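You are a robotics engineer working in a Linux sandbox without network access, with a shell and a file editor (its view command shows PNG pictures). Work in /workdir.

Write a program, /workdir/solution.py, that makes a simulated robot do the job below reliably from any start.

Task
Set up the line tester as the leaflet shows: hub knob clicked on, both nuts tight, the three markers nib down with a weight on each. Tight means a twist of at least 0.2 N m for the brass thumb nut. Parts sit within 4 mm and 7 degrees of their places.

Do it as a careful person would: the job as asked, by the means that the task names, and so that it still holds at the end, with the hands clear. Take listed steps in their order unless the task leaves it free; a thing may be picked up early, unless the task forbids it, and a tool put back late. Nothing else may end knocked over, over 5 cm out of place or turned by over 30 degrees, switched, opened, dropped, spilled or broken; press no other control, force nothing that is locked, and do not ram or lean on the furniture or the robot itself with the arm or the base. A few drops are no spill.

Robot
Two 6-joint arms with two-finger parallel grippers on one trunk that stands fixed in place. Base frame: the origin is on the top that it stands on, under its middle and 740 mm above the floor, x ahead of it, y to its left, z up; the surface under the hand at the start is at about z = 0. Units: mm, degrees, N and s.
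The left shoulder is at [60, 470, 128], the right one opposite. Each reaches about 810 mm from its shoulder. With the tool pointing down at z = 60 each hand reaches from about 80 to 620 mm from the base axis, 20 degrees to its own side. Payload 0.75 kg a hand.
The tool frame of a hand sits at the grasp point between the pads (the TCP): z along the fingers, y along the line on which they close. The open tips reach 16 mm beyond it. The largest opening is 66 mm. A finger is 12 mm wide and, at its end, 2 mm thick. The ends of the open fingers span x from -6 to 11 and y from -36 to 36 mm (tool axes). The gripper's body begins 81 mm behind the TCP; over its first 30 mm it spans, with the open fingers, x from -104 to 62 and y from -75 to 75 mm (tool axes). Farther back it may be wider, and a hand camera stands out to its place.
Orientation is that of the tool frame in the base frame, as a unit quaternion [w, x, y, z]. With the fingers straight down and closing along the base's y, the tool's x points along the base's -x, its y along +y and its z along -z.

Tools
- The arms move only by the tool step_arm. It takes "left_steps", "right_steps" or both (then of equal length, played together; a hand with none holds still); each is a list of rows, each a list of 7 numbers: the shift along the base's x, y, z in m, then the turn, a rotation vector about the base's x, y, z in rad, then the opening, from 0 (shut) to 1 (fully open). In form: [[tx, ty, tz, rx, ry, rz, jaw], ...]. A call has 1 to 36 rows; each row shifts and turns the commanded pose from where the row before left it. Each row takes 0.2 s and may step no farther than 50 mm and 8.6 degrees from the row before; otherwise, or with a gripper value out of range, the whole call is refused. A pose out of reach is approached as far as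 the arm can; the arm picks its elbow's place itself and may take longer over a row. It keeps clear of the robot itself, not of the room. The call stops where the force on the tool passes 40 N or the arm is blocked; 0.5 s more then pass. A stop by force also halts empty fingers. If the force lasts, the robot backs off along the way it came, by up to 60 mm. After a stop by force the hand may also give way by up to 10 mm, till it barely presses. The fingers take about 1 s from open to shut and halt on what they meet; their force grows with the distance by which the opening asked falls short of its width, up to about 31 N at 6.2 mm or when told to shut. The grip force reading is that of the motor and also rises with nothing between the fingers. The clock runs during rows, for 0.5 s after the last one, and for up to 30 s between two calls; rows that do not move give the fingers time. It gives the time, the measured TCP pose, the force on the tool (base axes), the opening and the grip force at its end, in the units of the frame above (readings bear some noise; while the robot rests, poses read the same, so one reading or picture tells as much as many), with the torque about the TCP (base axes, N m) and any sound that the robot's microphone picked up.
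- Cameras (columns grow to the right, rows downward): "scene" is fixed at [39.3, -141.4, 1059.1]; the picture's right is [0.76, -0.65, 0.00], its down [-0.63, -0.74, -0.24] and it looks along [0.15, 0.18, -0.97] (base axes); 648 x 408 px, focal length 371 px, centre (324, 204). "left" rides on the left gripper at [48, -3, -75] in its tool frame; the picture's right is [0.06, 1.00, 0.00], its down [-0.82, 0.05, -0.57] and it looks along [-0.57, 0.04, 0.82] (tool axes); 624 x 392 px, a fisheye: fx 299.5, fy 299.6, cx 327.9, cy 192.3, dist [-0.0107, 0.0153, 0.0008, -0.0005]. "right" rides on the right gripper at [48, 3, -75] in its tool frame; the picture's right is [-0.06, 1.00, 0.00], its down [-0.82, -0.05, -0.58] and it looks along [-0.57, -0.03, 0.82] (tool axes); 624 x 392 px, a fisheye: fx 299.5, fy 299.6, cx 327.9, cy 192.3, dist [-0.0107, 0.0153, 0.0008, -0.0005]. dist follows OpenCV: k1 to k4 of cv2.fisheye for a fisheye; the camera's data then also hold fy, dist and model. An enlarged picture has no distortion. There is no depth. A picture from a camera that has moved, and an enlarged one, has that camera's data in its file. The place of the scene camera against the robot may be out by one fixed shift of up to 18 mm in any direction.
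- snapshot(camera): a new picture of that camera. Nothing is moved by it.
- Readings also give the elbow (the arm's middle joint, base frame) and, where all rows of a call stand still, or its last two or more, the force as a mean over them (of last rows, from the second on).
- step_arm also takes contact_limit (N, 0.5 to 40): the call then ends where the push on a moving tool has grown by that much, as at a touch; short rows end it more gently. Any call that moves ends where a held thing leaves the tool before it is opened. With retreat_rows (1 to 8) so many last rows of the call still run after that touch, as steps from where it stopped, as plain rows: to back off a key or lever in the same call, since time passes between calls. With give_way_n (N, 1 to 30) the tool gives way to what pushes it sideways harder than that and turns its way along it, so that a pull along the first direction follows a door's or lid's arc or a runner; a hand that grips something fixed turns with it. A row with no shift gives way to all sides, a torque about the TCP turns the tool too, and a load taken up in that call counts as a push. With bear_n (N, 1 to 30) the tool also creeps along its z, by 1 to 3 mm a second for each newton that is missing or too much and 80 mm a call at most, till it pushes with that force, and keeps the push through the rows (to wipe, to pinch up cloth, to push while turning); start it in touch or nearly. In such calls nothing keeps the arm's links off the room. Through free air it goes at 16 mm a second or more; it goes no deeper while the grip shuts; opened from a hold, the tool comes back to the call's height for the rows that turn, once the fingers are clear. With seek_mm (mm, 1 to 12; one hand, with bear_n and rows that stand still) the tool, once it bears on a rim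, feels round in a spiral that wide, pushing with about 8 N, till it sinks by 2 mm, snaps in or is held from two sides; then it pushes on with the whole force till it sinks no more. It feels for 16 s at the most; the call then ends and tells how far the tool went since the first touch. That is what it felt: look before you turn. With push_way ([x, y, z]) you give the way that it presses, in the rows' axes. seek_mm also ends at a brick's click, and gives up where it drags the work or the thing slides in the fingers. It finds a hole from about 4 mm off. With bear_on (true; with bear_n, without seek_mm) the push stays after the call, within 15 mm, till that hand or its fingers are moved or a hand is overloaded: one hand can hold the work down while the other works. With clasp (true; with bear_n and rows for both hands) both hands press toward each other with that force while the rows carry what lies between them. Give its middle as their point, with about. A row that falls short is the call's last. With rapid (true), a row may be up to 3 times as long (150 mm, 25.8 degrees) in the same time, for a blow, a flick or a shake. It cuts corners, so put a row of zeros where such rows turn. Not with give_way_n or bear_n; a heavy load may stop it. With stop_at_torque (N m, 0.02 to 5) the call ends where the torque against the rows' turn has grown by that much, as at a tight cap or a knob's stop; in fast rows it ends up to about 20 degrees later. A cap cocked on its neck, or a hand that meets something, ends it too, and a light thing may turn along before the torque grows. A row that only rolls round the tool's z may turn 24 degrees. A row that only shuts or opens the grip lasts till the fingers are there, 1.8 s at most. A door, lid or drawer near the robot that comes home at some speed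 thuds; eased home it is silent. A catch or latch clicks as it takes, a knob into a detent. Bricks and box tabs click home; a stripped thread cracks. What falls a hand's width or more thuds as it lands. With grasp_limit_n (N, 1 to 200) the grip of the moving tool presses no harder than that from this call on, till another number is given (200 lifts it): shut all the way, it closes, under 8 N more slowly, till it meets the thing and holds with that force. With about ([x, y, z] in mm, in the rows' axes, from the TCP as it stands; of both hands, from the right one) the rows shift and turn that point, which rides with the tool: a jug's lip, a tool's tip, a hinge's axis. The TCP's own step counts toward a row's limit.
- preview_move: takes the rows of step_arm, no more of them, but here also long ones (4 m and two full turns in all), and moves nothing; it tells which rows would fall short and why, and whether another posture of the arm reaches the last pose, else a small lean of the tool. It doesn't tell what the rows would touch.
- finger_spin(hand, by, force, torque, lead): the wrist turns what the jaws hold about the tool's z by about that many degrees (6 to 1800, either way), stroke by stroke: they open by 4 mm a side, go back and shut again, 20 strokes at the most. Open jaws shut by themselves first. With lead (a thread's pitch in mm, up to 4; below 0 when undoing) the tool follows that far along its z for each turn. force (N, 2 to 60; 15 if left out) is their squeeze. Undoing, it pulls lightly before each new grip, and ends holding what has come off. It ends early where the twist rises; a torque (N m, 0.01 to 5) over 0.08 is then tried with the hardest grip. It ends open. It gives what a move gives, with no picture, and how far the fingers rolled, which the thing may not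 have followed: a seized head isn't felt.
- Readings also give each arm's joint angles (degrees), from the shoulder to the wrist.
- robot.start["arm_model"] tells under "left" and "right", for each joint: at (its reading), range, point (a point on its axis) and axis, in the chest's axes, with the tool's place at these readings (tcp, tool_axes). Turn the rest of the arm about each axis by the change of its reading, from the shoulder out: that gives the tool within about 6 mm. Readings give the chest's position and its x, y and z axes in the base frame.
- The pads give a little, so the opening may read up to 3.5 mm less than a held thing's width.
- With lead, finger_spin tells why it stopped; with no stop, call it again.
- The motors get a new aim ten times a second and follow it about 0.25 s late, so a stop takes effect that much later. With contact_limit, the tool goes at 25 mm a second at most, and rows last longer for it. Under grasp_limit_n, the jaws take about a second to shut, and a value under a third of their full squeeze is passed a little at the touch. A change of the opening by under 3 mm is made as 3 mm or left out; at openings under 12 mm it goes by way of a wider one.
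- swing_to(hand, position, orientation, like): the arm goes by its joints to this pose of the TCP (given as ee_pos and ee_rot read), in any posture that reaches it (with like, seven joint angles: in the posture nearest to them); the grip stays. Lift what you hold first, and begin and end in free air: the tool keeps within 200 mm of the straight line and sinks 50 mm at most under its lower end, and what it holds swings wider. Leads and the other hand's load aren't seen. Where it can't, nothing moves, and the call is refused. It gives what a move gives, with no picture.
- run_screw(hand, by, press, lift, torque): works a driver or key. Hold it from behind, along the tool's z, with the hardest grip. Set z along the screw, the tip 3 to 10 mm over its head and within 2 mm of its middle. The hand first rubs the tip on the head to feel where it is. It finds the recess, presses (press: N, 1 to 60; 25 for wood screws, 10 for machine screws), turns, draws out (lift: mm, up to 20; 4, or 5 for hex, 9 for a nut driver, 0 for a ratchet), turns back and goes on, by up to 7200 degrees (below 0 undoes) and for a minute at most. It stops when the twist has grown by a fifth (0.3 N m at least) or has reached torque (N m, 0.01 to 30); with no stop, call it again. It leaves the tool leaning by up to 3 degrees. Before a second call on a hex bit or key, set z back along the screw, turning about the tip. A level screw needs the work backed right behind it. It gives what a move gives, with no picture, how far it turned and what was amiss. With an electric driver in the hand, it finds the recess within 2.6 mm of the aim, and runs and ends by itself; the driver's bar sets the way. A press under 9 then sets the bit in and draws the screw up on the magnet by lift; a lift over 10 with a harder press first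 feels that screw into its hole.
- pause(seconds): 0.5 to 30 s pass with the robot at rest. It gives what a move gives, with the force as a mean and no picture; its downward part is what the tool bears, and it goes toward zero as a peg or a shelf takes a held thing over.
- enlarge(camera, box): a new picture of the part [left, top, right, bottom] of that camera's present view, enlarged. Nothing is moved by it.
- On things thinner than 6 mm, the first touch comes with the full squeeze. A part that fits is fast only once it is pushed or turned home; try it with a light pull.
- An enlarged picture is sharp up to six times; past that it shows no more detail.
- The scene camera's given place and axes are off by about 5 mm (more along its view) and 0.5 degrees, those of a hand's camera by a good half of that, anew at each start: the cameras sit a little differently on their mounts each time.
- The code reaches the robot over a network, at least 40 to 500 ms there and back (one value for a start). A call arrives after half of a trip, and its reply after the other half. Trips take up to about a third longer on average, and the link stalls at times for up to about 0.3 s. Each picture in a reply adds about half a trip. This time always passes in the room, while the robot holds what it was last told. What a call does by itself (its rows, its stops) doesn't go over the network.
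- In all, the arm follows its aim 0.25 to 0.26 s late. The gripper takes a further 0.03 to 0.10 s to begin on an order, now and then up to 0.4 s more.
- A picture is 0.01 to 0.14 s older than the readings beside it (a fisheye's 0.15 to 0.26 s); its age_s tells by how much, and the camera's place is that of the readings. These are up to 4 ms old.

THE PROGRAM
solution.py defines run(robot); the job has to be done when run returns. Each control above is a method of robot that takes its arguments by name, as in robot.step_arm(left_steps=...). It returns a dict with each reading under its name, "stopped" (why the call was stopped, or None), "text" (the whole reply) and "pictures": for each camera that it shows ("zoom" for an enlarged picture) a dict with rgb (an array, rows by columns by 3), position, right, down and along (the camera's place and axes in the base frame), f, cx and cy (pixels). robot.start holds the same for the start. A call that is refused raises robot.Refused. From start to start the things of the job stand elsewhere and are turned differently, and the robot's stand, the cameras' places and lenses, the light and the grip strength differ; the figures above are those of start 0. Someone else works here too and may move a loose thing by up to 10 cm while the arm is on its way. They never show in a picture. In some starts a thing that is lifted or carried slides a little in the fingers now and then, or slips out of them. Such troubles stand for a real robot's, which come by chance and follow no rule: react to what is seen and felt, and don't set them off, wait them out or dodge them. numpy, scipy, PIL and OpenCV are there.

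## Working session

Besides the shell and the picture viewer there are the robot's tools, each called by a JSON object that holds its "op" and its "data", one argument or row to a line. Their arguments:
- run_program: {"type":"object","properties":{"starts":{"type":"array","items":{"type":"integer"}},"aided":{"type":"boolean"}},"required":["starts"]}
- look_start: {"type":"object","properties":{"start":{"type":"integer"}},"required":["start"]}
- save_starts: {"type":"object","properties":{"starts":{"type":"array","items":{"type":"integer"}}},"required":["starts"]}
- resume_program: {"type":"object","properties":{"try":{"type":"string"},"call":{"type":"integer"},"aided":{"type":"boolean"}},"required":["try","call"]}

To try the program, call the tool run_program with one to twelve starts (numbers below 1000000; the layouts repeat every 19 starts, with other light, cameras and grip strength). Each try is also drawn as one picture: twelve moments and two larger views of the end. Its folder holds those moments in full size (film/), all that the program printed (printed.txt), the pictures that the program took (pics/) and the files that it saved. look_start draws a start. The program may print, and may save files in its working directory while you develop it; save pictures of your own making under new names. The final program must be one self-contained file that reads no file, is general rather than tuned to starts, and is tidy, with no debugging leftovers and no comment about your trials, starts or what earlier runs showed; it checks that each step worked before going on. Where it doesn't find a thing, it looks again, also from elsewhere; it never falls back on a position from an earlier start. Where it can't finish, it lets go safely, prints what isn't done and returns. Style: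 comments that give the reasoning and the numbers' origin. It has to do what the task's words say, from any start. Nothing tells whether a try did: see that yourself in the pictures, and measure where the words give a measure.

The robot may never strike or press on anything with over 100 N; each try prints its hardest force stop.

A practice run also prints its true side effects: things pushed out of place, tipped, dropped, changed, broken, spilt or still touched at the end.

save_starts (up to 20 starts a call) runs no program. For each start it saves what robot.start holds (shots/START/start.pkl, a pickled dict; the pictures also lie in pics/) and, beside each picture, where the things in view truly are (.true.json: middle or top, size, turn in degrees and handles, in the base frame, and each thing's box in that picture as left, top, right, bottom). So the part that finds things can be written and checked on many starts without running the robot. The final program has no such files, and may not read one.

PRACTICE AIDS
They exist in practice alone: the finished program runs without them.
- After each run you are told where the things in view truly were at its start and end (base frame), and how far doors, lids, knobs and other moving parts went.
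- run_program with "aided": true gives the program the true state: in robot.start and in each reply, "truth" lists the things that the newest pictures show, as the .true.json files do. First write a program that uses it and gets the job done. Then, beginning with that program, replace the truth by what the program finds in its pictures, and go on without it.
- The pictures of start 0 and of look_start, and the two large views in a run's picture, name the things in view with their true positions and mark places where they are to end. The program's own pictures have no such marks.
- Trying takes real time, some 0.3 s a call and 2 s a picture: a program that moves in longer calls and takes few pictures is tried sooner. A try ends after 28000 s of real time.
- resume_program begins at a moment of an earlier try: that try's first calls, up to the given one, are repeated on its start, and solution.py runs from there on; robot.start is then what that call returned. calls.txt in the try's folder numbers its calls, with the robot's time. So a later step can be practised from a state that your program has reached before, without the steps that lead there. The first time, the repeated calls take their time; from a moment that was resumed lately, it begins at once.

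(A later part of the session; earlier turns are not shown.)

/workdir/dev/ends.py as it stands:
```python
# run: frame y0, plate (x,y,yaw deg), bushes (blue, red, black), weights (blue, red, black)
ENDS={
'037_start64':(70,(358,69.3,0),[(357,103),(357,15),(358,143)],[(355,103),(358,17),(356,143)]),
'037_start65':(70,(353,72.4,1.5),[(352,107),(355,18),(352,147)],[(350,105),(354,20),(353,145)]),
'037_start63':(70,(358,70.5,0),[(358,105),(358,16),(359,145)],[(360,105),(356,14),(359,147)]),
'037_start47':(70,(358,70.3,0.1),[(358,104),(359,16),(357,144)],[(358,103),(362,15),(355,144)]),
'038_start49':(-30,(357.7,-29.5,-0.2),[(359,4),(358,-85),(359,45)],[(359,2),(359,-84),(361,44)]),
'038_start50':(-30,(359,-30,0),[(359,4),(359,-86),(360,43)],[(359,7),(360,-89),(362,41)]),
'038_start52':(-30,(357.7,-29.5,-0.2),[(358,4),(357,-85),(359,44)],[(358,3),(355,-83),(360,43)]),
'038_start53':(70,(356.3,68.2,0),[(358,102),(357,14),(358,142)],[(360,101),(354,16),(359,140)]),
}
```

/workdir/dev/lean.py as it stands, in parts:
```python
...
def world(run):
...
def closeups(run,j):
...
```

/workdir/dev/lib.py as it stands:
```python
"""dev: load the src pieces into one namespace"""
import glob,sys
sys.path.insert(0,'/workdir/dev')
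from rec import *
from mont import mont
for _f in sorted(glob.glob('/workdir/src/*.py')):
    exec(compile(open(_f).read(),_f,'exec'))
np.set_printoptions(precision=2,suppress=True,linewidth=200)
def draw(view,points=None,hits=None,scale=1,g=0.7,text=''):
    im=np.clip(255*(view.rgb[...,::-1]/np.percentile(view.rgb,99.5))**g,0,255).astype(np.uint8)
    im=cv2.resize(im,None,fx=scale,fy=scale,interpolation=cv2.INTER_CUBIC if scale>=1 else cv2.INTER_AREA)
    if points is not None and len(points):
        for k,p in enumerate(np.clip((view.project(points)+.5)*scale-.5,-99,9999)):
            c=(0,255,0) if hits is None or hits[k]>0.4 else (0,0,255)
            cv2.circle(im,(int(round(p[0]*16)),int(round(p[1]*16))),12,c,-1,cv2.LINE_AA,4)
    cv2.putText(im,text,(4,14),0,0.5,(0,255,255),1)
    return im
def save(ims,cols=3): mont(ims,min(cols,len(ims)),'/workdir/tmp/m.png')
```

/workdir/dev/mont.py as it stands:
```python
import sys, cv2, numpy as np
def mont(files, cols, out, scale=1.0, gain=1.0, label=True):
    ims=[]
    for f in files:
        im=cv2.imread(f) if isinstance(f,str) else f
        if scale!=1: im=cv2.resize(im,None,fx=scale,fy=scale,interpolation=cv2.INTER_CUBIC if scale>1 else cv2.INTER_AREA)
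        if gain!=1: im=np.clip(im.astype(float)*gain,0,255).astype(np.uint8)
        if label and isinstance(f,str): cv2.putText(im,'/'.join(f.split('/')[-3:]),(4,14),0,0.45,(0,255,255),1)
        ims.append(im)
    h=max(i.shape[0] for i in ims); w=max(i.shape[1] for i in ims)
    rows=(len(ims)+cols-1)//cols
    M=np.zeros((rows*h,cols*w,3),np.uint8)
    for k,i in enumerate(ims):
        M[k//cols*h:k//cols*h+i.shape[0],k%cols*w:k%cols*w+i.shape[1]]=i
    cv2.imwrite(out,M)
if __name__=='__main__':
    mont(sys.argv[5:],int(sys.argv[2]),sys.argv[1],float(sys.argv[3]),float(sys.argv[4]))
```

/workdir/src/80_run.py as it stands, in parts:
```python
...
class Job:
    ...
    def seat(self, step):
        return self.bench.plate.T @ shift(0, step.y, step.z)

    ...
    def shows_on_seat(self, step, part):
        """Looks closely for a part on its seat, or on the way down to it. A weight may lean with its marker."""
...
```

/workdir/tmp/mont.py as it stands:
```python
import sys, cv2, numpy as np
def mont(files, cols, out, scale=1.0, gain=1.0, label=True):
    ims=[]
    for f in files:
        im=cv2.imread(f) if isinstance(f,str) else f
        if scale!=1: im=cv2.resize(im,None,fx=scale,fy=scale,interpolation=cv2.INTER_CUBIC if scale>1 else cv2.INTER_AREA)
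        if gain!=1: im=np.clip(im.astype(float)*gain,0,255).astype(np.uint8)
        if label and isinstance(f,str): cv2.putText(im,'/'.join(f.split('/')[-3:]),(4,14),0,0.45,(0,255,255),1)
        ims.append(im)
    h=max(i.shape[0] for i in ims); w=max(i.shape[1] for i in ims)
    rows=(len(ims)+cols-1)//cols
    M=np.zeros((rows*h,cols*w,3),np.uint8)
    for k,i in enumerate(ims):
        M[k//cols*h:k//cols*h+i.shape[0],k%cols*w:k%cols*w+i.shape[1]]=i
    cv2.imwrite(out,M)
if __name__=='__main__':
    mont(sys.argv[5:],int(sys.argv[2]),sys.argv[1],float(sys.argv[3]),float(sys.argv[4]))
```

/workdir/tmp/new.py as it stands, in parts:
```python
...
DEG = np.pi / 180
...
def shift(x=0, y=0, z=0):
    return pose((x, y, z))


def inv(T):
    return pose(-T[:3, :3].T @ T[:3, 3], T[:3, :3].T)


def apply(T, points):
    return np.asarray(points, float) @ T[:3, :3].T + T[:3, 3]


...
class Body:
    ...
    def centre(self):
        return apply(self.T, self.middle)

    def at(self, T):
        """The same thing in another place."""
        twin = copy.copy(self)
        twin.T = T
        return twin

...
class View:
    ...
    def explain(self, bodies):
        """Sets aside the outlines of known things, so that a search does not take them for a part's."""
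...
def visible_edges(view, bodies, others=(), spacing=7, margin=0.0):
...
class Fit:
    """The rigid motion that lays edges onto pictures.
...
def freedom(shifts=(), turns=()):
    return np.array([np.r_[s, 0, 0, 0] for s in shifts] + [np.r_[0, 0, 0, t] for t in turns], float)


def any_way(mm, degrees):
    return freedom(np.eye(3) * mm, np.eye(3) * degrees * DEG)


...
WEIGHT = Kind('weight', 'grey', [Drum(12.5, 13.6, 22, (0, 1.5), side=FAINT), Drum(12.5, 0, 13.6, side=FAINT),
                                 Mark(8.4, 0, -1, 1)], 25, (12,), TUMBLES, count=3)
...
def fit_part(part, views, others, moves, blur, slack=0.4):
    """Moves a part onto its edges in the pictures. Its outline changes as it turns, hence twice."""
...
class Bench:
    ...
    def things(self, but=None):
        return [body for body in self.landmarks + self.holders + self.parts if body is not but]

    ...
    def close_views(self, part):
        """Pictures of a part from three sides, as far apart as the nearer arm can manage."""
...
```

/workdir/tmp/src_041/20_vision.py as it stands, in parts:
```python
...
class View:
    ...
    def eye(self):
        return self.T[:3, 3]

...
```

View /workdir/runs/048_start68/film.png

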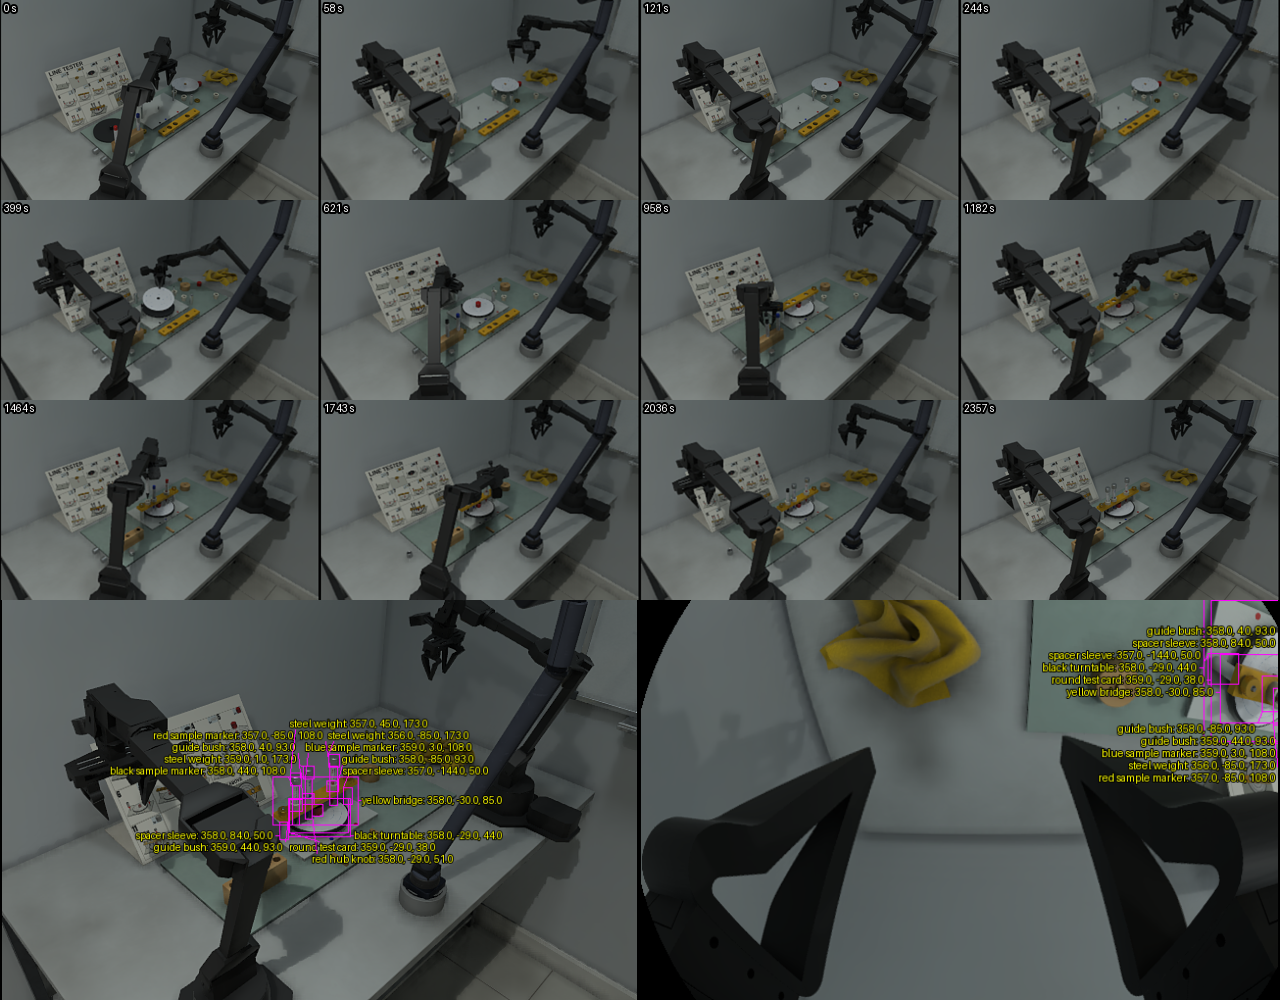

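View /workdir/runs/048_start69/film.png

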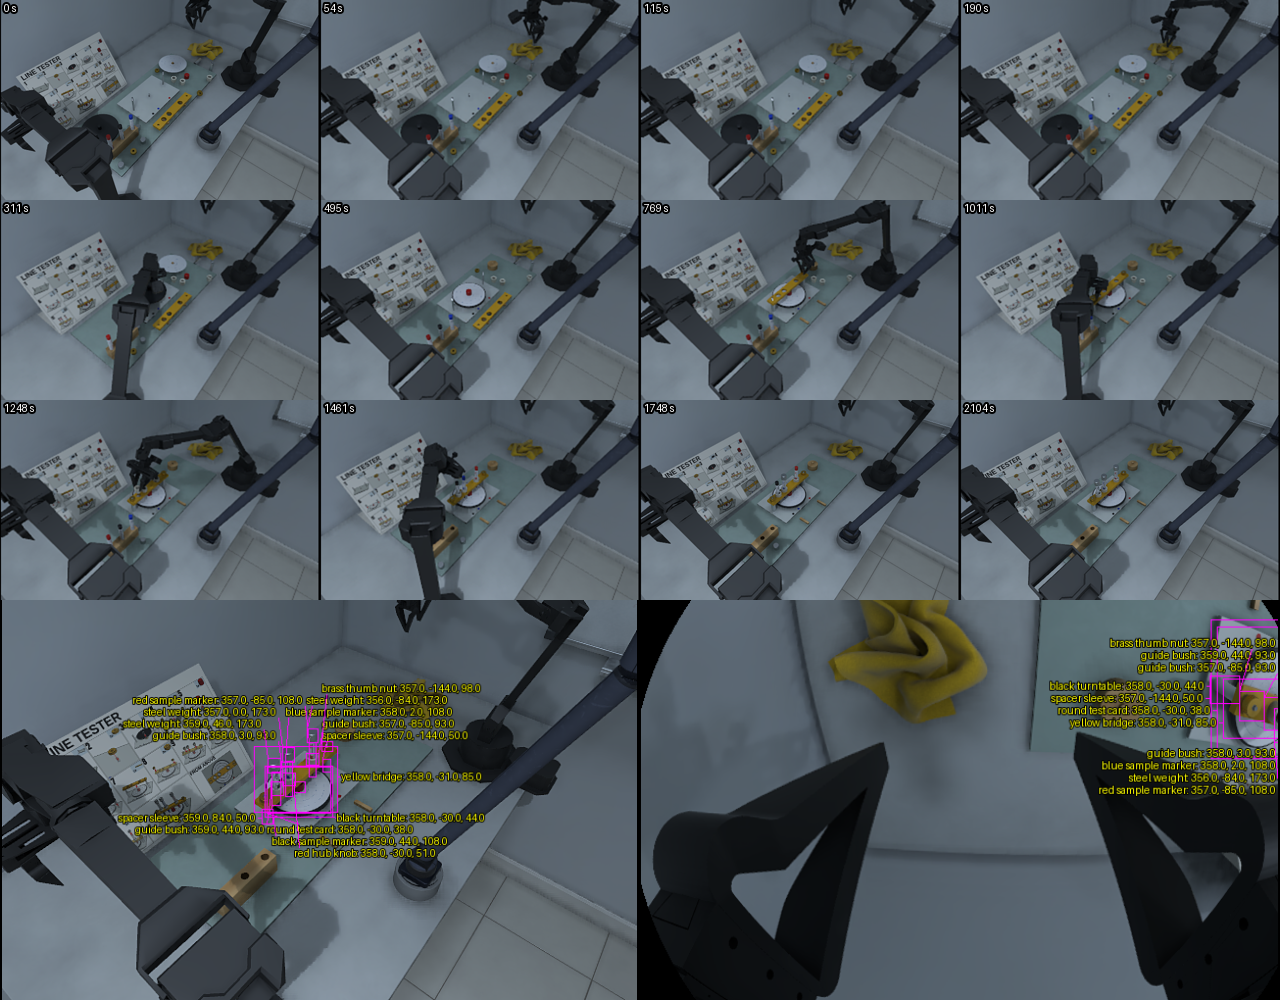

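```bash
cd /workdir; cat tmp/l3.py; cat dev/lean.py | head -80; ls runs/048_start69; ls runs/048_start69/pics | sort -n | tail -30 | tr '\n' ' '; ls runs/048_start69/film
```

```text
from lean import *
ims=[]
for run in ('037_start63','038_start52','038_start49'):
    j=world(run); b=j.bench; views=closeups(run,j)
    fs=sorted(glob.glob('/workdir/runs/%s/pics/*_zoom.json'%run),key=lambda f:int(os.path.basename(f).split('_')[0]))[-18:]
    M=pickle.load(open('/workdir/tmp/lean_%s.pkl'%run,'rb'))[7][0]
    w=View(pic(fs[14])); w.T=M@w.T
    ims.append(draw(w,visible_edges(w,b.landmarks,b.parts)[0],scale=.66))
    ims.append(draw(views[7],visible_edges(views[7],b.parts+[b.plate])[0],scale=.66))
save(ims[::2]+ims[1::2])
"""offline: last review of plain runs; cache registered close views"""
import sys,json,os,pickle
from lib import *
from ends import ENDS
from PIL import Image
class B(Bench):
    def __init__(s): pass
def pic(f):
    j=json.load(open(f)); j['rgb']=np.array(Image.open(f[:-5]+'.png').convert('RGB')); return j
def world(run):
    y0,(x,y,yaw),*_=ENDS[run]
    b=B(); b.frame=shift(359,y0,0); P=pose((x,y,0),rz(yaw*DEG))
    b.landmarks=[BOARD.at(b.frame),PLATE.at(P)]; b.holders=[h.at(b.frame) for h in HOLDERS+KEEP_OFF]; b.parts=[]
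    b.dots=collections.Counter({(h,c):1 for h,c in zip(HOLES,('blue','red','grey'))})
    j=Job.__new__(Job); j.bench=b; j.steps=j.leaflet()
    for st in j.steps:
        st.part=st.kind.at(j.seat(st)); st.part.mounted=True; b.parts.append(st.part)
    return j
def closeups(run,j):
    fs=sorted(glob.glob('/workdir/runs/%s/pics/*_zoom.json'%run),key=lambda f:int(os.path.basename(f).split('_')[0]))[-18:]
    cache='/workdir/tmp/lean_%s.pkl'%run
    if not os.path.exists(cache):
        out=[]
        for w in fs[::2]:
            v=View(pic(w)); given=v.T; assert v.f<345,w
            fit=j.bench.register(v,(v.eye,any_way(8,3)))
            fit=j.bench.register(v,(v.eye,any_way(3,.5)))
            out.append((v.T@inv(given),fit and fit.share))
        pickle.dump(out,open(cache,'wb'))
    out=pickle.load(open(cache,'rb')); views=[]
    for p,(M,share) in zip(fs[1::2],out):
        v=View(pic(p)); v.T=M@v.T; v.share=share; views.append(v)
    return views
if __name__=='__main__':
  for run in sys.argv[1:] or ENDS:
    j=world(run); views=closeups(run,j); print(run,[round(v.share or 0,2) for v in views])
    ims=[]
    for k,st in enumerate(j.steps[-3:]):
        vs=views[3*k:3*k+3]; j.bench.close_views=lambda part:vs
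        ok=j.shows_on_seat(st,st.part); seat=j.seat(st)
        print('  ',ok,'ev %.0f'%st.part.evidence,'measured',apply(inv(seat),st.part.centre)[:2],'true/plate',np.array(ENDS[run][3][k])-seat[:2,3],'true/bush',np.array(ENDS[run][3][k])-ENDS[run][2][k])
        for v in vs:
            v.explained[:]=0
            ims.append(draw(v,visible_edges(v,j.bench.parts+[j.bench.plate])[0],scale=.66))
    save(ims)
calls.txt
film
film.png
pics
printed.txt
solution.py
1031_zoom.json 1031_zoom.png 1033_zoom.json 1033_zoom.png 1034_zoom.json 1034_zoom.png 1038_zoom.json 1038_zoom.png 1039_zoom.json 1039_zoom.png 1043_zoom.json 1043_zoom.png 1044_zoom.json 1044_zoom.png 1046_zoom.json 1046_zoom.png 1047_zoom.json 1047_zoom.png 1051_zoom.json 1051_zoom.png 1052_zoom.json 1052_zoom.png 1054_zoom.json 1054_zoom.png 1055_zoom.json 1055_zoom.png 1057_zoom.json 1057_zoom.png 1058_zoom.json 1058_zoom.png 00_0s.png
01_54s.png
02_115s.png
03_190s.png
04_311s.png
05_495s.png
06_769s.png
07_1011s.png
08_1248s.png
09_1461s.png
10_1748s.png
11_2104s.png
```

```bash
cd /workdir && cat dev/ends.py; cat >> dev/ends.py <<'E'
ENDS.update({
'048_start68':(-30,(357.8,-29.6,-0.2),[(358,4),(358,-85),(359,44)],[(359,1),(356,-85),(357,45)]),
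'048_start69':(-30,(358,-30.2,-0.55),[(358,3),(357,-85),(359,44)],[(357,0),(356,-84),(359,46)]),
'048_start79':(-30,(358,-29,0.1),[(358,5),(358,-84),(358,45)],[(358,2),(358,-87),(358,43)]),
'048_start95':(-30,(357.3,-31.1,-0.7),[(358,3),(357,-86),(359,43)],[(357,0),(358,-86),(357,42)]),
})
E
dev/py dev/lean.py 048_start68 048_start79 048_start95 048_start69
```

```text
# run: frame y0, plate (x,y,yaw deg), bushes (blue, red, black), weights (blue, red, black)
ENDS={
'037_start64':(70,(358,69.3,0),[(357,103),(357,15),(358,143)],[(355,103),(358,17),(356,143)]),
'037_start65':(70,(353,72.4,1.5),[(352,107),(355,18),(352,147)],[(350,105),(354,20),(353,145)]),
'037_start63':(70,(358,70.5,0),[(358,105),(358,16),(359,145)],[(360,105),(356,14),(359,147)]),
'037_start47':(70,(358,70.3,0.1),[(358,104),(359,16),(357,144)],[(358,103),(362,15),(355,144)]),
'038_start49':(-30,(357.7,-29.5,-0.2),[(359,4),(358,-85),(359,45)],[(359,2),(359,-84),(361,44)]),
'038_start50':(-30,(359,-30,0),[(359,4),(359,-86),(360,43)],[(359,7),(360,-89),(362,41)]),
'038_start52':(-30,(357.7,-29.5,-0.2),[(358,4),(357,-85),(359,44)],[(358,3),(355,-83),(360,43)]),
'038_start53':(70,(356.3,68.2,0),[(358,102),(357,14),(358,142)],[(360,101),(354,16),(359,140)]),
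}
048_start68 [np.float64(0.71), np.float64(0.78), np.float64(0.67), np.float64(0.72), np.float64(0.64), np.float64(0.7), np.float64(0.67), np.float64(0.51), np.float64(0.64)]
   True ev 34 measured [ 1.34 -2.  ] true/plate [ 1.08 -3.4 ] true/bush [ 1 -3]
   True ev 39 measured [-1.47 -0.27] true/plate [-1.61 -0.4 ] true/bush [-2  0]
   False ev 9 measured [-1.06 -0.01] true/plate [-1.06  0.6 ] true/bush [-2  1]
048_start79 [np.float64(0.81), np.float64(0.73), np.float64(0.75), np.float64(0.76), np.float64(0.85), np.float64(0.83), np.float64(0.54), np.float64(0.64), np.float64(0.72)]
   True ev 42 measured [-0.12 -2.15] true/plate [ 0.06 -3.  ] true/bush [ 0 -3]
   True ev 36 measured [ 0.15 -2.78] true/plate [-0.1 -3. ] true/bush [ 0 -3]
   True ev 36 measured [ 1.65 -1.87] true/plate [ 0.13 -2.  ] true/bush [ 0 -2]
048_start95 [np.float64(0.73), np.float64(0.64), np.float64(0.67), np.float64(0.72), np.float64(0.7), np.float64(0.57), np.float64(0.52), np.float64(0.66), np.float64(0.62)]
   True ev 34 measured [-0.75 -2.42] true/plate [-0.72 -2.9 ] true/bush [-1 -3]
   True ev 30 measured [1.24 0.89] true/plate [1.37 0.1 ] true/bush [1 0]
   True ev 35 measured [-0.83 -0.92] true/plate [-1.2  -0.89] true/bush [-2 -1]
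048_start69 [np.float64(0.74), np.float64(0.67), np.float64(0.7), np.float64(0.76), np.float64(0.75), np.float64(0.66), np.float64(0.61), np.float64(0.71), np.float64(0.67)]
   True ev 36 measured [-0.47 -2.36] true/plate [-1.33 -3.8 ] true/bush [-1 -3]
   True ev 41 measured [-0.89  1.58] true/plate [-1.47  1.2 ] true/bush [-1  1]
   True ev 43 measured [0.72 2.38] true/plate [0.29 2.2 ] true/bush [0 2]
```

View /workdir/tmp/m.png

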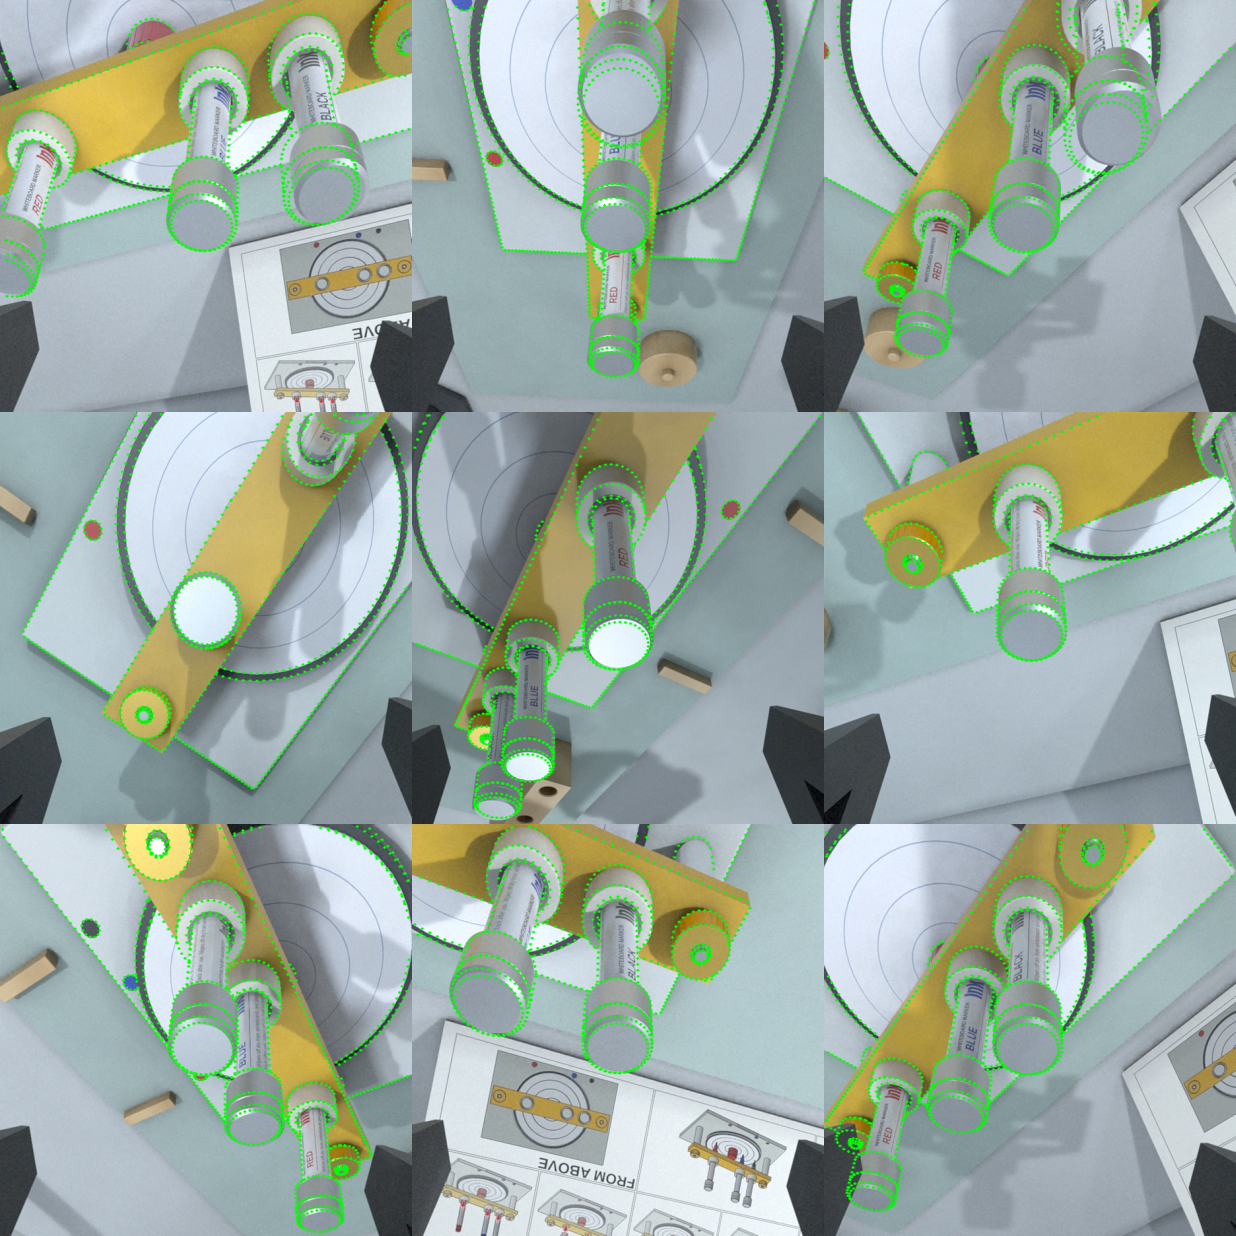

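```bash
cd /workdir && cat src/20_vision.py | sed -n 60,213p; cat > tmp/l4.py <<'E'
from lean import *
for run in sys.argv[1:] or ENDS:
    j=world(run); views=closeups(run,j); print(run)
    for k,st in enumerate(j.steps[-3:]):
        vs=views[3*k:3*k+3]; j.bench.close_views=lambda part:vs
        ok=j.shows_on_seat(st,st.part); seat=j.seat(st); m=st.part.centre-apply(seat,WEIGHT.middle)
        print('  ',k,'measured',m,'true-measured',np.array(ENDS[run][3][k])-seat[:2,3]-m[:2],'sights',*[((st.part.centre-v.eye)/(v.eye[2]-173))[:2].round(1) for v in vs])
E
dev/py tmp/l4.py
```

```text
    def colour(self, points):
        """The name of the colour at these points. The bench is near grey, which takes out the cast."""
        neutral = np.median(self.rgb[::4, ::4], axis=(0, 1))
        red, green, blue = np.median(sample(self.rgb, self.project(points)[None])[0], axis=0) / neutral + 0.05
        if red > 1.7 * green:
            return 'red'
        return 'yellow' if red > 1.5 * blue else 'blue' if blue > 1.5 * red else 'grey'

    def contrast(self, pixels, normals, reach):
        """Strength of the colour step across each edge, at each pixel up to reach from it."""
        across = np.arange(-reach - 1, reach + 2)[None, :, None] * normals[:, None]
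        along = (normals[:, ::-1] * [1, -1])[:, None]
        tone = sum(sample(self.tone, pixels[:, None] + across + k * along) for k in (-2, -1, 0, 1, 2)) / 5
        return np.sqrt(np.mean((tone[:, 2:] - tone[:, :-2]) ** 2, axis=2)) / 2

    def edges_near(self, pixels, normals, reach):
        """Offsets (pixels) of the steps across each edge, and how sure each is (0 to 1)."""
        step = self.contrast(pixels, normals, reach + 3)
        before, here, after = step[:, 2:-4], step[:, 3:-3], step[:, 4:-2]
        peak = (here > before) & (here >= after)
        offset = np.arange(-reach, reach + 1) + np.clip(
            0.5 * (after - before) / (2 * here - before - after + 1e-6), -0.5, 0.5)
        # A true edge is sharp; shadows and shading fall off over more than three pixels.
        sharp = np.maximum(here - 0.8 * np.minimum(step[:, :-6], step[:, 6:]) - self.grain, 0)
        peak &= sample(self.explained, pixels[:, None] + offset[..., None] * normals[:, None]) == 0
        return offset, peak * sharp ** 2 / (sharp ** 2 + (0.35 + self.grain) ** 2)


def sample(image, pixels):
    pixels = np.clip(pixels, -9, 9999).astype(np.float32)
    return cv2.remap(image, pixels[..., 0], pixels[..., 1], cv2.INTER_LINEAR, borderMode=cv2.BORDER_REPLICATE)


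def visible_edges(view, bodies, others=(), spacing=7, margin=0.0):
    points, tangents = [np.zeros((0, 3))], [np.zeros((0, 3))]
    for body in bodies:
        p, t = body.edges(view.eye, spacing / view.f)
        shown = view.shows(p, [b for b in (*bodies, *others) if b is not body], margin)
        points.append(p[shown])
        tangents.append(t[shown])
    points, tangents = np.vstack(points), np.vstack(tangents)
    new = view.explained[tuple(view.project(points).round().astype(int).T[::-1])] == 0
    return points[new], tangents[new]


class Fit:
    """The rigid motion that lays edges onto pictures.

    sights: (view, points, tangents) for each picture. freedom: one row (shift, turn about the
    point) for each way in which they may move, as long as the expected error. slack: the mm by
    which the pictures may disagree among themselves. Every step near an edge draws on it,
    weighted by a bell whose width shrinks from blur to one pixel.
    """

    def __init__(self, sights, freedom, about, blur=4.0, slack=0.0):
        self.sights = [sight for sight in sights if len(sight[1])]
        self.freedom, self.about, self.slack = np.array(freedom, float).reshape(-1, 6), about, slack
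        ways = len(self.freedom)
        boldness = np.concatenate([np.linalg.norm(tangents, axis=1) for _, _, tangents in sights] + [[]])
        self.amount, self.motion, self.hits = np.zeros(ways + 2 * len(self.sights)), np.eye(4), 0 * boldness
        information = prior = np.eye(len(self.amount))
        while self.sights:
            rates, offsets, sure = self.measure(int(2.5 * blur) + 2)
            change = np.zeros(len(self.amount))
            for _ in range(4):
                miss = offsets - (rates @ change)[:, None]
                pull = sure * np.exp(-0.5 * (miss / blur) ** 2)
                # Neighbouring points err alike, so each counts as good to 1.5 bell widths only.
                pull *= (boldness / (pull.sum(1) + 0.15) / (1.5 * blur) ** 2)[:, None]
                information = (rates.T * pull.sum(1)) @ rates + prior
                change += np.linalg.solve(information, rates.T @ (pull * miss).sum(1) - self.amount - change)
            self.amount += change
            self.motion = twist(self.amount[:ways] @ self.freedom, about)
            if blur <= 0.8:
                self.hits = boldness * (sure * np.exp(-0.5 * (miss / 1.1) ** 4)).max(1)
                break
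            blur = max(0.8, blur * 0.62)
        self.count = boldness.sum()
        self.share = self.hits.sum() / max(self.count, 1)
        self.evidence = self.hits.sum() - 0.45 * (boldness ** 1.5).sum()  # edges found, against edges missed
        self.spread = self.freedom.T @ np.linalg.inv(information)[:ways, :ways] @ self.freedom

    def measure(self, reach):
        """How fast each edge point moves across its edge with each amount, and the steps near it."""
        rates, offsets, sure = [], [], []
        for k, (view, points, tangents) in enumerate(self.sights):
            moved = apply(self.motion, points)
            pixels, normals = view.normals(moved, tangents @ self.motion[:3, :3].T)
            local = (moved - view.eye) @ view.T[:3, :3]
            depth = np.maximum(local[:, 2:], 5)
            lean = (normals * local[:, :2]).sum(1, keepdims=True) / depth
            gain = (np.c_[normals, -lean] * view.f / depth) @ view.T[:3, :3].T
            nudge = np.eye(len(self.amount))[len(self.freedom) + 2 * k:][:2] * self.slack * view.f / depth.mean()
            rates.append(normals @ nudge)
            rates[-1][:, :len(self.freedom)] = (
                np.c_[gain, np.cross(moved - apply(self.motion, self.about), gain)] @ self.freedom.T)
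            found = view.edges_near(pixels + nudge @ self.amount, normals, reach)
            offsets.append(found[0])
            sure.append(found[1] * view.inside(pixels)[:, None])
        return np.vstack(rates), np.vstack(offsets), np.vstack(sure)


def freedom(shifts=(), turns=()):
    return np.array([np.r_[s, 0, 0, 0] for s in shifts] + [np.r_[0, 0, 0, t] for t in turns], float)


def any_way(mm, degrees):
    return freedom(np.eye(3) * mm, np.eye(3) * degrees * DEG)


def edge_maps(view, width):
    """For eight directions, how near each pixel is to an edge across that direction."""
    dx, dy = (cv2.Sobel(view.tone, cv2.CV_32F, *order) / 8 for order in ((1, 0), (0, 1)))
    xx, xy, yy = (cv2.GaussianBlur(m.mean(2), (0, 0), 0.7) for m in (dx * dx, dx * dy, dy * dy))
    step = np.sqrt(np.hypot(xx - yy, 2 * xy))
    sharp = cv2.morphologyEx(step, cv2.MORPH_TOPHAT, np.ones((7, 7), np.uint8))
    sharp *= step > 0.6 * cv2.dilate(step, np.ones((3, 3), np.uint8))  # a strong edge is no wider than a weak one
    sure = sharp ** 2 / (sharp ** 2 + (0.25 + view.grain) ** 2)
    sure[view.explained > 0] = 0
    twice = np.arctan2(2 * xy, xx - yy)
    maps = []
    for k in range(8):
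        one = (sure * np.maximum(np.cos(twice - k * np.pi / 4), 0) ** 4).astype(np.float32)
        one = cv2.dilate(one, np.ones((2 * int(width / 2) + 1,) * 2, np.uint8))
        maps.append(cv2.GaussianBlur(one, (0, 0), max(0.4, width / 2)))
    return np.array(maps)


def direction(normals):
    return np.round(np.arctan2(normals[..., 1], normals[..., 0]) * 8 / np.pi).astype(int) % 8


def edge_scores(view, maps, pixels, normals):
    """How well edges at these pixels agree with the picture; 0 outside of it."""
    spot = np.round(np.clip(pixels, 0, view.size - 1)).astype(int)
    return maps[direction(normals), spot[..., 1], spot[..., 0]] * view.inside(pixels)


def search_turn(view, points, tangents, degrees, keep=4):
    """Turns of the scene about the camera, up to so many degrees, under which its edges fit best."""
    step = max(4.0 / view.f, degrees * DEG / 12)
    maps = edge_maps(view, step * view.f * 1.3)
    pick = np.linspace(0, len(points) - 1, min(len(points), 250)).astype(int)
    sight, normals = points[pick] - view.eye, view.normals(points[pick], tangents[pick])[1]
    fine, coarse = (np.arange(-int(degrees * DEG / s), int(degrees * DEG / s) + 1) * s for s in (step, 1.5 * step))
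    grid = np.stack(np.meshgrid(coarse, fine, fine, indexing='ij'), -1)[..., ::-1]
    grid = grid @ align(Z, unit(sight).mean(0)).T
    score = np.zeros(grid.shape[:3])
    for k, layer in enumerate(grid):
        turned = sight @ Rotation.from_rotvec(layer.reshape(-1, 3)).as_matrix().transpose(0, 2, 1)
        score[k] = edge_scores(view, maps, view.project(turned + view.eye), normals).mean(1).reshape(score.shape[1:])
    peaks = np.argwhere(score == ndimage.maximum_filter(score, 3))
    peaks = sorted(map(tuple, peaks), key=lambda index: -score[index])[:keep]
    return [twist(np.r_[0, 0, 0, grid[index]], view.eye) for index in peaks]
037_start64
   0 measured [-3.31  0.33  0.34] true-measured [ 0.31 -0.63] sights [ 0. -0.] [-0.4 -0.7] [0.8 0.3]
   1 measured [0.39 3.13 0.35] true-measured [-0.39 -0.43] sights [-0.  -0.8] [ 0.8 -0.3] [ 0.5 -0.6]
   2 measured [-1.59 -0.44  0.25] true-measured [-0.41  0.14] sights [-0.1 -0.2] [0.7 0.3] [ 0.5 -0.6]
037_start65
   0 measured [-2.44 -1.13 -0.11] true-measured [ 0.33 -0.26] sights [0.1 0.2] [-0.4 -0.7] [ 0.5 -0.6]
   1 measured [-0.56  2.27  0.47] true-measured [0.12 0.31] sights [ 0.8 -0.3] [-0.  -0.8] [ 0.5 -0.7]
   2 measured [ 2.07 -1.59  0.74] true-measured [-0.13  0.22] sights [0.1 0.2] [-0.4 -0.7] [ 0.6 -0.6]
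037_start63
   0 measured [1.72 0.48 0.06] true-measured [0.28 0.02] sights [0.1 0.2] [-0.4 -0.7] [ 0.5 -0.6]
   1 measured [-2.54 -0.84  0.25] true-measured [ 0.54 -0.66] sights [ 0.4 -0.7] [-0.1 -0.8] [ 0.7 -0.3]
   2 measured [2.79 2.63 2.09] true-measured [-1.79 -0.13] sights [ 0.  -0.2] [0.7 0.4] [-0.4 -0.7]
037_start47
   0 measured [-0.04 -1.82  0.46] true-measured [0.1  0.52] sights [0. 0.] [-0.4 -0.7] [ 0.5 -0.6]
   1 measured [ 3.74 -0.06  0.33] true-measured [ 0.16 -0.24] sights [ 0.  -0.8] [ 0.8 -0.3] [ 0.5 -0.6]
   2 measured [-3.68 -0.38  0.61] true-measured [0.81 0.08] sights [0.2 0.1] [-0.4 -0.7] [ 0.5 -0.6]
038_start49
   0 measured [ 1.75 -1.72  0.42] true-measured [-0.57 -0.78] sights [ 0.8 -0.3] [-0.  -0.8] [ 0.4 -0.7]
   1 measured [ 1.68  0.92 -0.03] true-measured [-0.19 -0.42] sights [-0.4  0.7] [ 0.8 -0.3] [0.5 0.6]
   2 measured [ 3.89 -0.23  1.22] true-measured [-0.85 -0.27] sights [ 0.  -0.8] [0.7 0.2] [ 0.8 -0.3]
038_start50
   0 measured [0.18 3.46 0.36] true-measured [-0.18 -0.46] sights [-0.  -0.8] [ 0.7 -0.3] [ 0.4 -0.7]
   1 measured [ 1.49 -3.71  0.7 ] true-measured [-0.49 -0.29] sights [-0. -0.] [0.5 0.6] [ 0.7 -0.3]
   2 measured [ 2.89 -3.15  0.25] true-measured [0.11 0.15] sights [-0.5 -0.7] [0.8 0.2] [ 0.4 -0.7]
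038_start52
   0 measured [-0.3  -1.96  0.46] true-measured [0.48 0.46] sights [-0.1  0.8] [0.7 0.3] [0.4 0.7]
   1 measured [-2.29  1.   -0.12] true-measured [-0.22  0.5 ] sights [-0. -0.] [0.8 0.3] [-0.5  0.7]
   2 measured [ 9.81 -0.46 -4.4 ] true-measured [-7.76 -1.04] sights [ 0.  -0.8] [0.7 0.2] [ 0.6 -0.3]
038_start53
   0 measured [ 4.12 -2.19  0.49] true-measured [-0.42  0.99] sights [0. 0.] [ 0.5 -0.6] [0.8 0.3]
   1 measured [-2.39  2.41  0.54] true-measured [0.09 0.39] sights [ 0.7 -0.3] [-0.  -0.8] [ 0.4 -0.6]
   2 measured [ 2.12 -3.02  0.68] true-measured [0.58 0.82] sights [0.1 0.2] [-0.4 -0.7] [ 0.6 -0.6]
048_start68
   0 measured [ 1.33 -2.    0.47] true-measured [-0.25 -1.4 ] sights [ 0.4 -0.7] [ 0.8 -0.3] [-0.  -0.8]
   1 measured [-1.47 -0.26  0.92] true-measured [-0.14 -0.14] sights [-0. -0.] [ 0.7 -0.3] [0.5 0.6]
   2 measured [-1.06 -0.01 -0.2 ] true-measured [0.   0.61] sights [ 0.5 -0.7] [0.7 0.3] [-0.4 -0.6]
048_start69
   0 measured [-0.49 -2.36  0.28] true-measured [-0.84 -1.44] sights [ 0.7 -0.3] [-0.  -0.8] [ 0.4 -0.7]
   1 measured [-0.87  1.59  0.21] true-measured [-0.6  -0.39] sights [-0. -0.] [-0.4  0.7] [ 0.7 -0.3]
   2 measured [0.75 2.38 0.23] true-measured [-0.46 -0.17] sights [-0.4 -0.6] [0.8 0.2] [ 0.5 -0.6]
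048_start79
   0 measured [-0.11 -2.15  0.38] true-measured [ 0.17 -0.85] sights [ 0.8 -0.3] [-0.  -0.8] [ 0.4 -0.7]
   1 measured [ 0.16 -2.78  0.29] true-measured [-0.25 -0.22] sights [-0.  0.] [0.8 0.2] [0.  0.8]
   2 measured [ 1.65 -1.86  0.84] true-measured [-1.52 -0.14] sights [0.7 0.2] [-0.4 -0.6] [ 0.5 -0.6]
048_start95
   0 measured [-0.78 -2.41  0.53] true-measured [ 0.07 -0.49] sights [ 0.7 -0.3] [-0.  -0.8] [ 0.4 -0.7]
   1 measured [1.25 0.88 1.11] true-measured [ 0.12 -0.78] sights [-0.  0.] [0.5 0.6] [ 0.7 -0.2]
   2 measured [-0.84 -0.91  0.72] true-measured [-0.37  0.02] sights [0.8 0.2] [ 0.  -0.8] [ 0.5 -0.7]
```

```bash
cd /workdir && cat > tmp/l5.py <<'E'
from lean import *
import lib
from multiprocessing import Pool
VAR={'now':dict(),'z0':dict(z=0),'z-.3':dict(z=-.3),'z-.6':dict(z=-.6),'tied':dict(z=0,tied=1),'tied-.3':dict(z=-.3,tied=1),'one':dict(z=0,tied=1,refs=1),'tight':dict(z=0,tied=1,second=1)}
def go(run):
    j=world(run); views=closeups(run,j); b=j.bench; T0=[v.T for v in views]; out={}
    for name,o in VAR.items():
        for st in j.steps: st.part.T=j.seat(st)
        for v,T in zip(views,T0): v.T=T; v.explained[:]=0
        def confirm(part,guesses,references=()):
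            vs=b.close_views(part); fits=[]
            for view in vs:
                for n,group in enumerate(references[:o.get('refs',2)]):
                    sight=(view,*visible_edges(view,group,b.things(),margin=1))
                    fr=freedom([X,Y]) if n and o.get('second') else any_way(1.5,.3)
                    view.T=inv(Fit([sight],fr,part.centre,5).motion)@view.T
                view.explain(b.things(part))
            for g in guesses:
                g=part.at(shift(z=o.get('z',0))@g); fr=any_way(2,2)
                if 'z' in o: fr[2]*=.01
                if o.get('tied'): fr=np.array([[2,0,0,0,2/80,0],[0,2,0,-2/80,0,0],[0,0,0,.5*DEG,0,0],[0,0,0,0,.5*DEG,0]])
                fits.append((fit_part(g,vs,b.things(part),fr,7,.4),g.T))
            fit,part.T=max(fits,key=lambda e:e[0].evidence); part.evidence=fit.evidence/3**.5; return True
        b.confirm=confirm; r=[]
        for k,st in enumerate(j.steps[-3:]):
            b.close_views=lambda part:views[3*k:3*k+3]
            j.shows_on_seat(st,st.part); r.append(np.r_[np.array(ENDS[run][3][k])-st.part.centre[:2],st.part.evidence])
        out[name]=r
    return out
R=Pool(2).map(go,list(ENDS))
for name in VAR:
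    e=np.array([r[name] for r in R]); d=np.linalg.norm(e[...,:2],axis=2)
    print(name,'median %.2f rms %.2f'%(np.median(d),np.sqrt(np.mean(np.minimum(d,2.5)**2))),'worst',np.sort(d.ravel())[-4:],'blue',e[[4,5,8,9,10,11],0,:2].mean(0),'ev',np.sort(e[...,2].ravel())[:3].round())
E
time timeout 570 dev/py tmp/l5.py
```

```text
now median 0.57 rms 0.91 worst [1.53 1.67 2.11 8.56] blue [-0.26 -0.9 ] ev [7. 7. 9.]
z0 median 0.57 rms 0.85 worst [1.23 1.59 1.63 4.69] blue [-0.37 -0.72] ev [-2.  1. 10.]
z-.3 median 0.63 rms 0.87 worst [1.3  1.51 1.72 4.82] blue [-0.46 -0.56] ev [-1. -0. 10.]
z-.6 median 0.67 rms 0.86 worst [1.22 1.22 1.47 4.95] blue [-0.55 -0.43] ev [-1.  0.  9.]
tied median 0.57 rms 0.81 worst [1.3  1.57 1.58 4.8 ] blue [-0.32 -0.74] ev [-6.  1. 10.]
tied-.3 median 0.58 rms 0.81 worst [1.23 1.52 1.61 4.86] blue [-0.4  -0.61] ev [-1.  0.  9.]
one median 0.88 rms 1.05 worst [1.62 1.65 2.19 6.64] blue [ 0.43 -0.27] ev [-15.   4.   6.]
tight median 0.72 rms 1.01 worst [1.44 1.78 1.98 4.75] blue [ 0.22 -0.4 ] ev [-13.   7.   7.]
real	4m59.572s
user	9m49.900s
sys	0m0.693s
```

```bash
cd /workdir && sed -e "s/^VAR=.*/VAR={'all':dict(),'alltied':dict(z=-.2,tied=1)}/" -e "s/views\[3\*k:3\*k+3\]/[(v.explained.fill(0),v)[1] for v in views if v.inside(v.project(part.centre[None]))[0]]/" tmp/l5.py > tmp/l6.py; echo "    print(e[[8,9,10,11],0])" >> tmp/l6.py; time timeout 570 dev/py tmp/l6.py
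```

```text
all median 0.53 rms 0.65 worst [1.11 1.14 1.15 1.16] blue [-0.22 -0.49] ev [28. 29. 32.]
[[-0.34 -1.06 32.33]
 [-0.77 -0.85 77.85]
 [ 0.17 -0.52 63.09]
 [ 0.31 -0.04 54.76]]
alltied median 0.55 rms 0.64 worst [1.09 1.11 1.14 1.17] blue [-0.31 -0.35] ev [24. 29. 31.]
[[-0.43 -0.92 30.95]
 [-0.81 -0.77 72.74]
 [ 0.05 -0.36 55.86]
 [ 0.1   0.23 52.67]]
real	2m46.324s
user	5m16.663s
sys	0m0.693s
```

```bash
cd /workdir && sed -n 1,60p src/20_vision.py; grep -n "def fit_part" -A22 src/48_search.py
```

```text
# ---------------------------------------------------------------------------
# Seeing: the known shapes are laid over the edges in a picture.
# ---------------------------------------------------------------------------

class View:
    """An enlarged (undistorted) picture and the pose of the camera that took it."""

    def __init__(self, picture):
        self.rgb = np.ascontiguousarray(picture['rgb'])
        # The square root evens out the contrast of dark and bright things.
        roots = np.float32(np.sqrt(np.arange(256) / max(np.percentile(self.rgb[::3, ::3], 70), 10)) * 100)
        self.tone = cv2.GaussianBlur(roots[self.rgb], (0, 0), 0.6)
        axes = np.c_[picture['right'], picture['down'], picture['along']]
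        self.T = pose(picture['position'], rot(rotvec(axes)))
        self.f = picture['f']
        self.centre = np.array([picture['cx'], picture['cy']]) - 0.5
        self.size = np.array(self.rgb.shape[1::-1])
        self.grain = max(0.12, float(np.median(np.abs(self.tone[:, 2:] - self.tone[:, :-2]))) / 2)
        self.screens = []  # parts of the robot that are in this picture
        self.explained = np.zeros(self.rgb.shape[:2], np.uint8)  # pixels that a search leaves aside

    @property
    def eye(self):
        return self.T[:3, 3]

    def project(self, points):
        local = (points - self.eye) @ self.T[:3, :3]
        return self.f * local[..., :2] / np.maximum(local[..., 2:], 1e-3) + self.centre

    def inside(self, pixels, border=3):
        return np.all((pixels > border) & (pixels < self.size - 1 - border), axis=-1)

    def shows(self, points, others=(), margin=0.0, border=3):
        """Which points are in the picture, and not behind the robot or other things."""
        shown = self.inside(self.project(points), border)
        for body in [*self.screens, *others]:
            index = np.flatnonzero(shown)
            rays, middle = unit(points[index] - self.eye), body.centre - self.eye
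            index = index[np.linalg.norm(np.cross(rays, middle), axis=1) < body.size + margin]
            if len(index):
                shown[index] = ~body.hides(points[index], self.eye, margin)
        return shown

    def explain(self, bodies):
        """Sets aside the outlines of known things, so that a search does not take them for a part's."""
        self.explained[:] = 0
        for body in [*self.screens, *bodies]:
            for hull in (solid.hulls[0] for solid in body.solids):
                for corners in (apply(body.T, hull), apply(body.T, hull[hull[:, 2] == hull[:, 2].max()])):
                    depth = (corners - self.eye) @ self.T[:3, 2]
                    if depth.min() > 5:
                        outline = cv2.convexHull(self.project(corners).round().astype(np.int32))
                        cv2.polylines(self.explained, [outline], True, 1, int(min(2 * self.f / depth.mean(), 12)) + 1)

    def normals(self, points, tangents):
        pixels = self.project(points)
        along = unit(self.project(points + 0.1 * tangents) - pixels)
        return pixels, along[..., ::-1] * [1, -1]

    def colour(self, points):
102:def fit_part(part, views, others, moves, blur, slack=0.4):
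103-    """Moves a part onto its edges in the pictures. Its outline changes as it turns, hence twice."""
104-    for width in (blur, min(blur, 5 * slack)):
105-        sights = [(view, *visible_edges(view, [part], others, spacing=5, margin=0.7)) for view in views]
106-        fit = Fit(sights, moves, part.centre, width, slack * (len(views) > 1))
107-        part.T = fit.motion @ part.T
108-    return fit
109-
110-
111-def refit(part, view, others, moves):
112-    """Fits a part in one close-up: from where it is believed to be, else from the best of many starts."""
113-    believed, about = part.T, part.centre
114-    points, tangents = visible_edges(view, [part], others, spacing=12)
115-    fits = [(0, fit_part(part, [view], others, moves, 3), part.T)]
116-    if fits[0][1].share < 0.8 and len(points):
117-        # Half of the starts only shift the part, since that is the likelier error.
118-        amounts = np.random.default_rng(0).normal(size=(3000, len(moves)))
119-        amounts[::2, 3:] = 0
120-        motions, surprise = amounts @ moves, 0.004 * (amounts ** 2).sum(1)
121-        moved = points + motions[:, None, :3] + np.cross(motions[:, None, 3:], points - about)
122-        scores = edge_scores(view, edge_maps(view, 4), view.project(moved), view.normals(points, tangents)[1])
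123-        for k in np.argsort(surprise - np.average(scores, 1, np.linalg.norm(tangents, axis=1)))[:4]:
124-            part.T = twist(motions[k], about) @ believed
```

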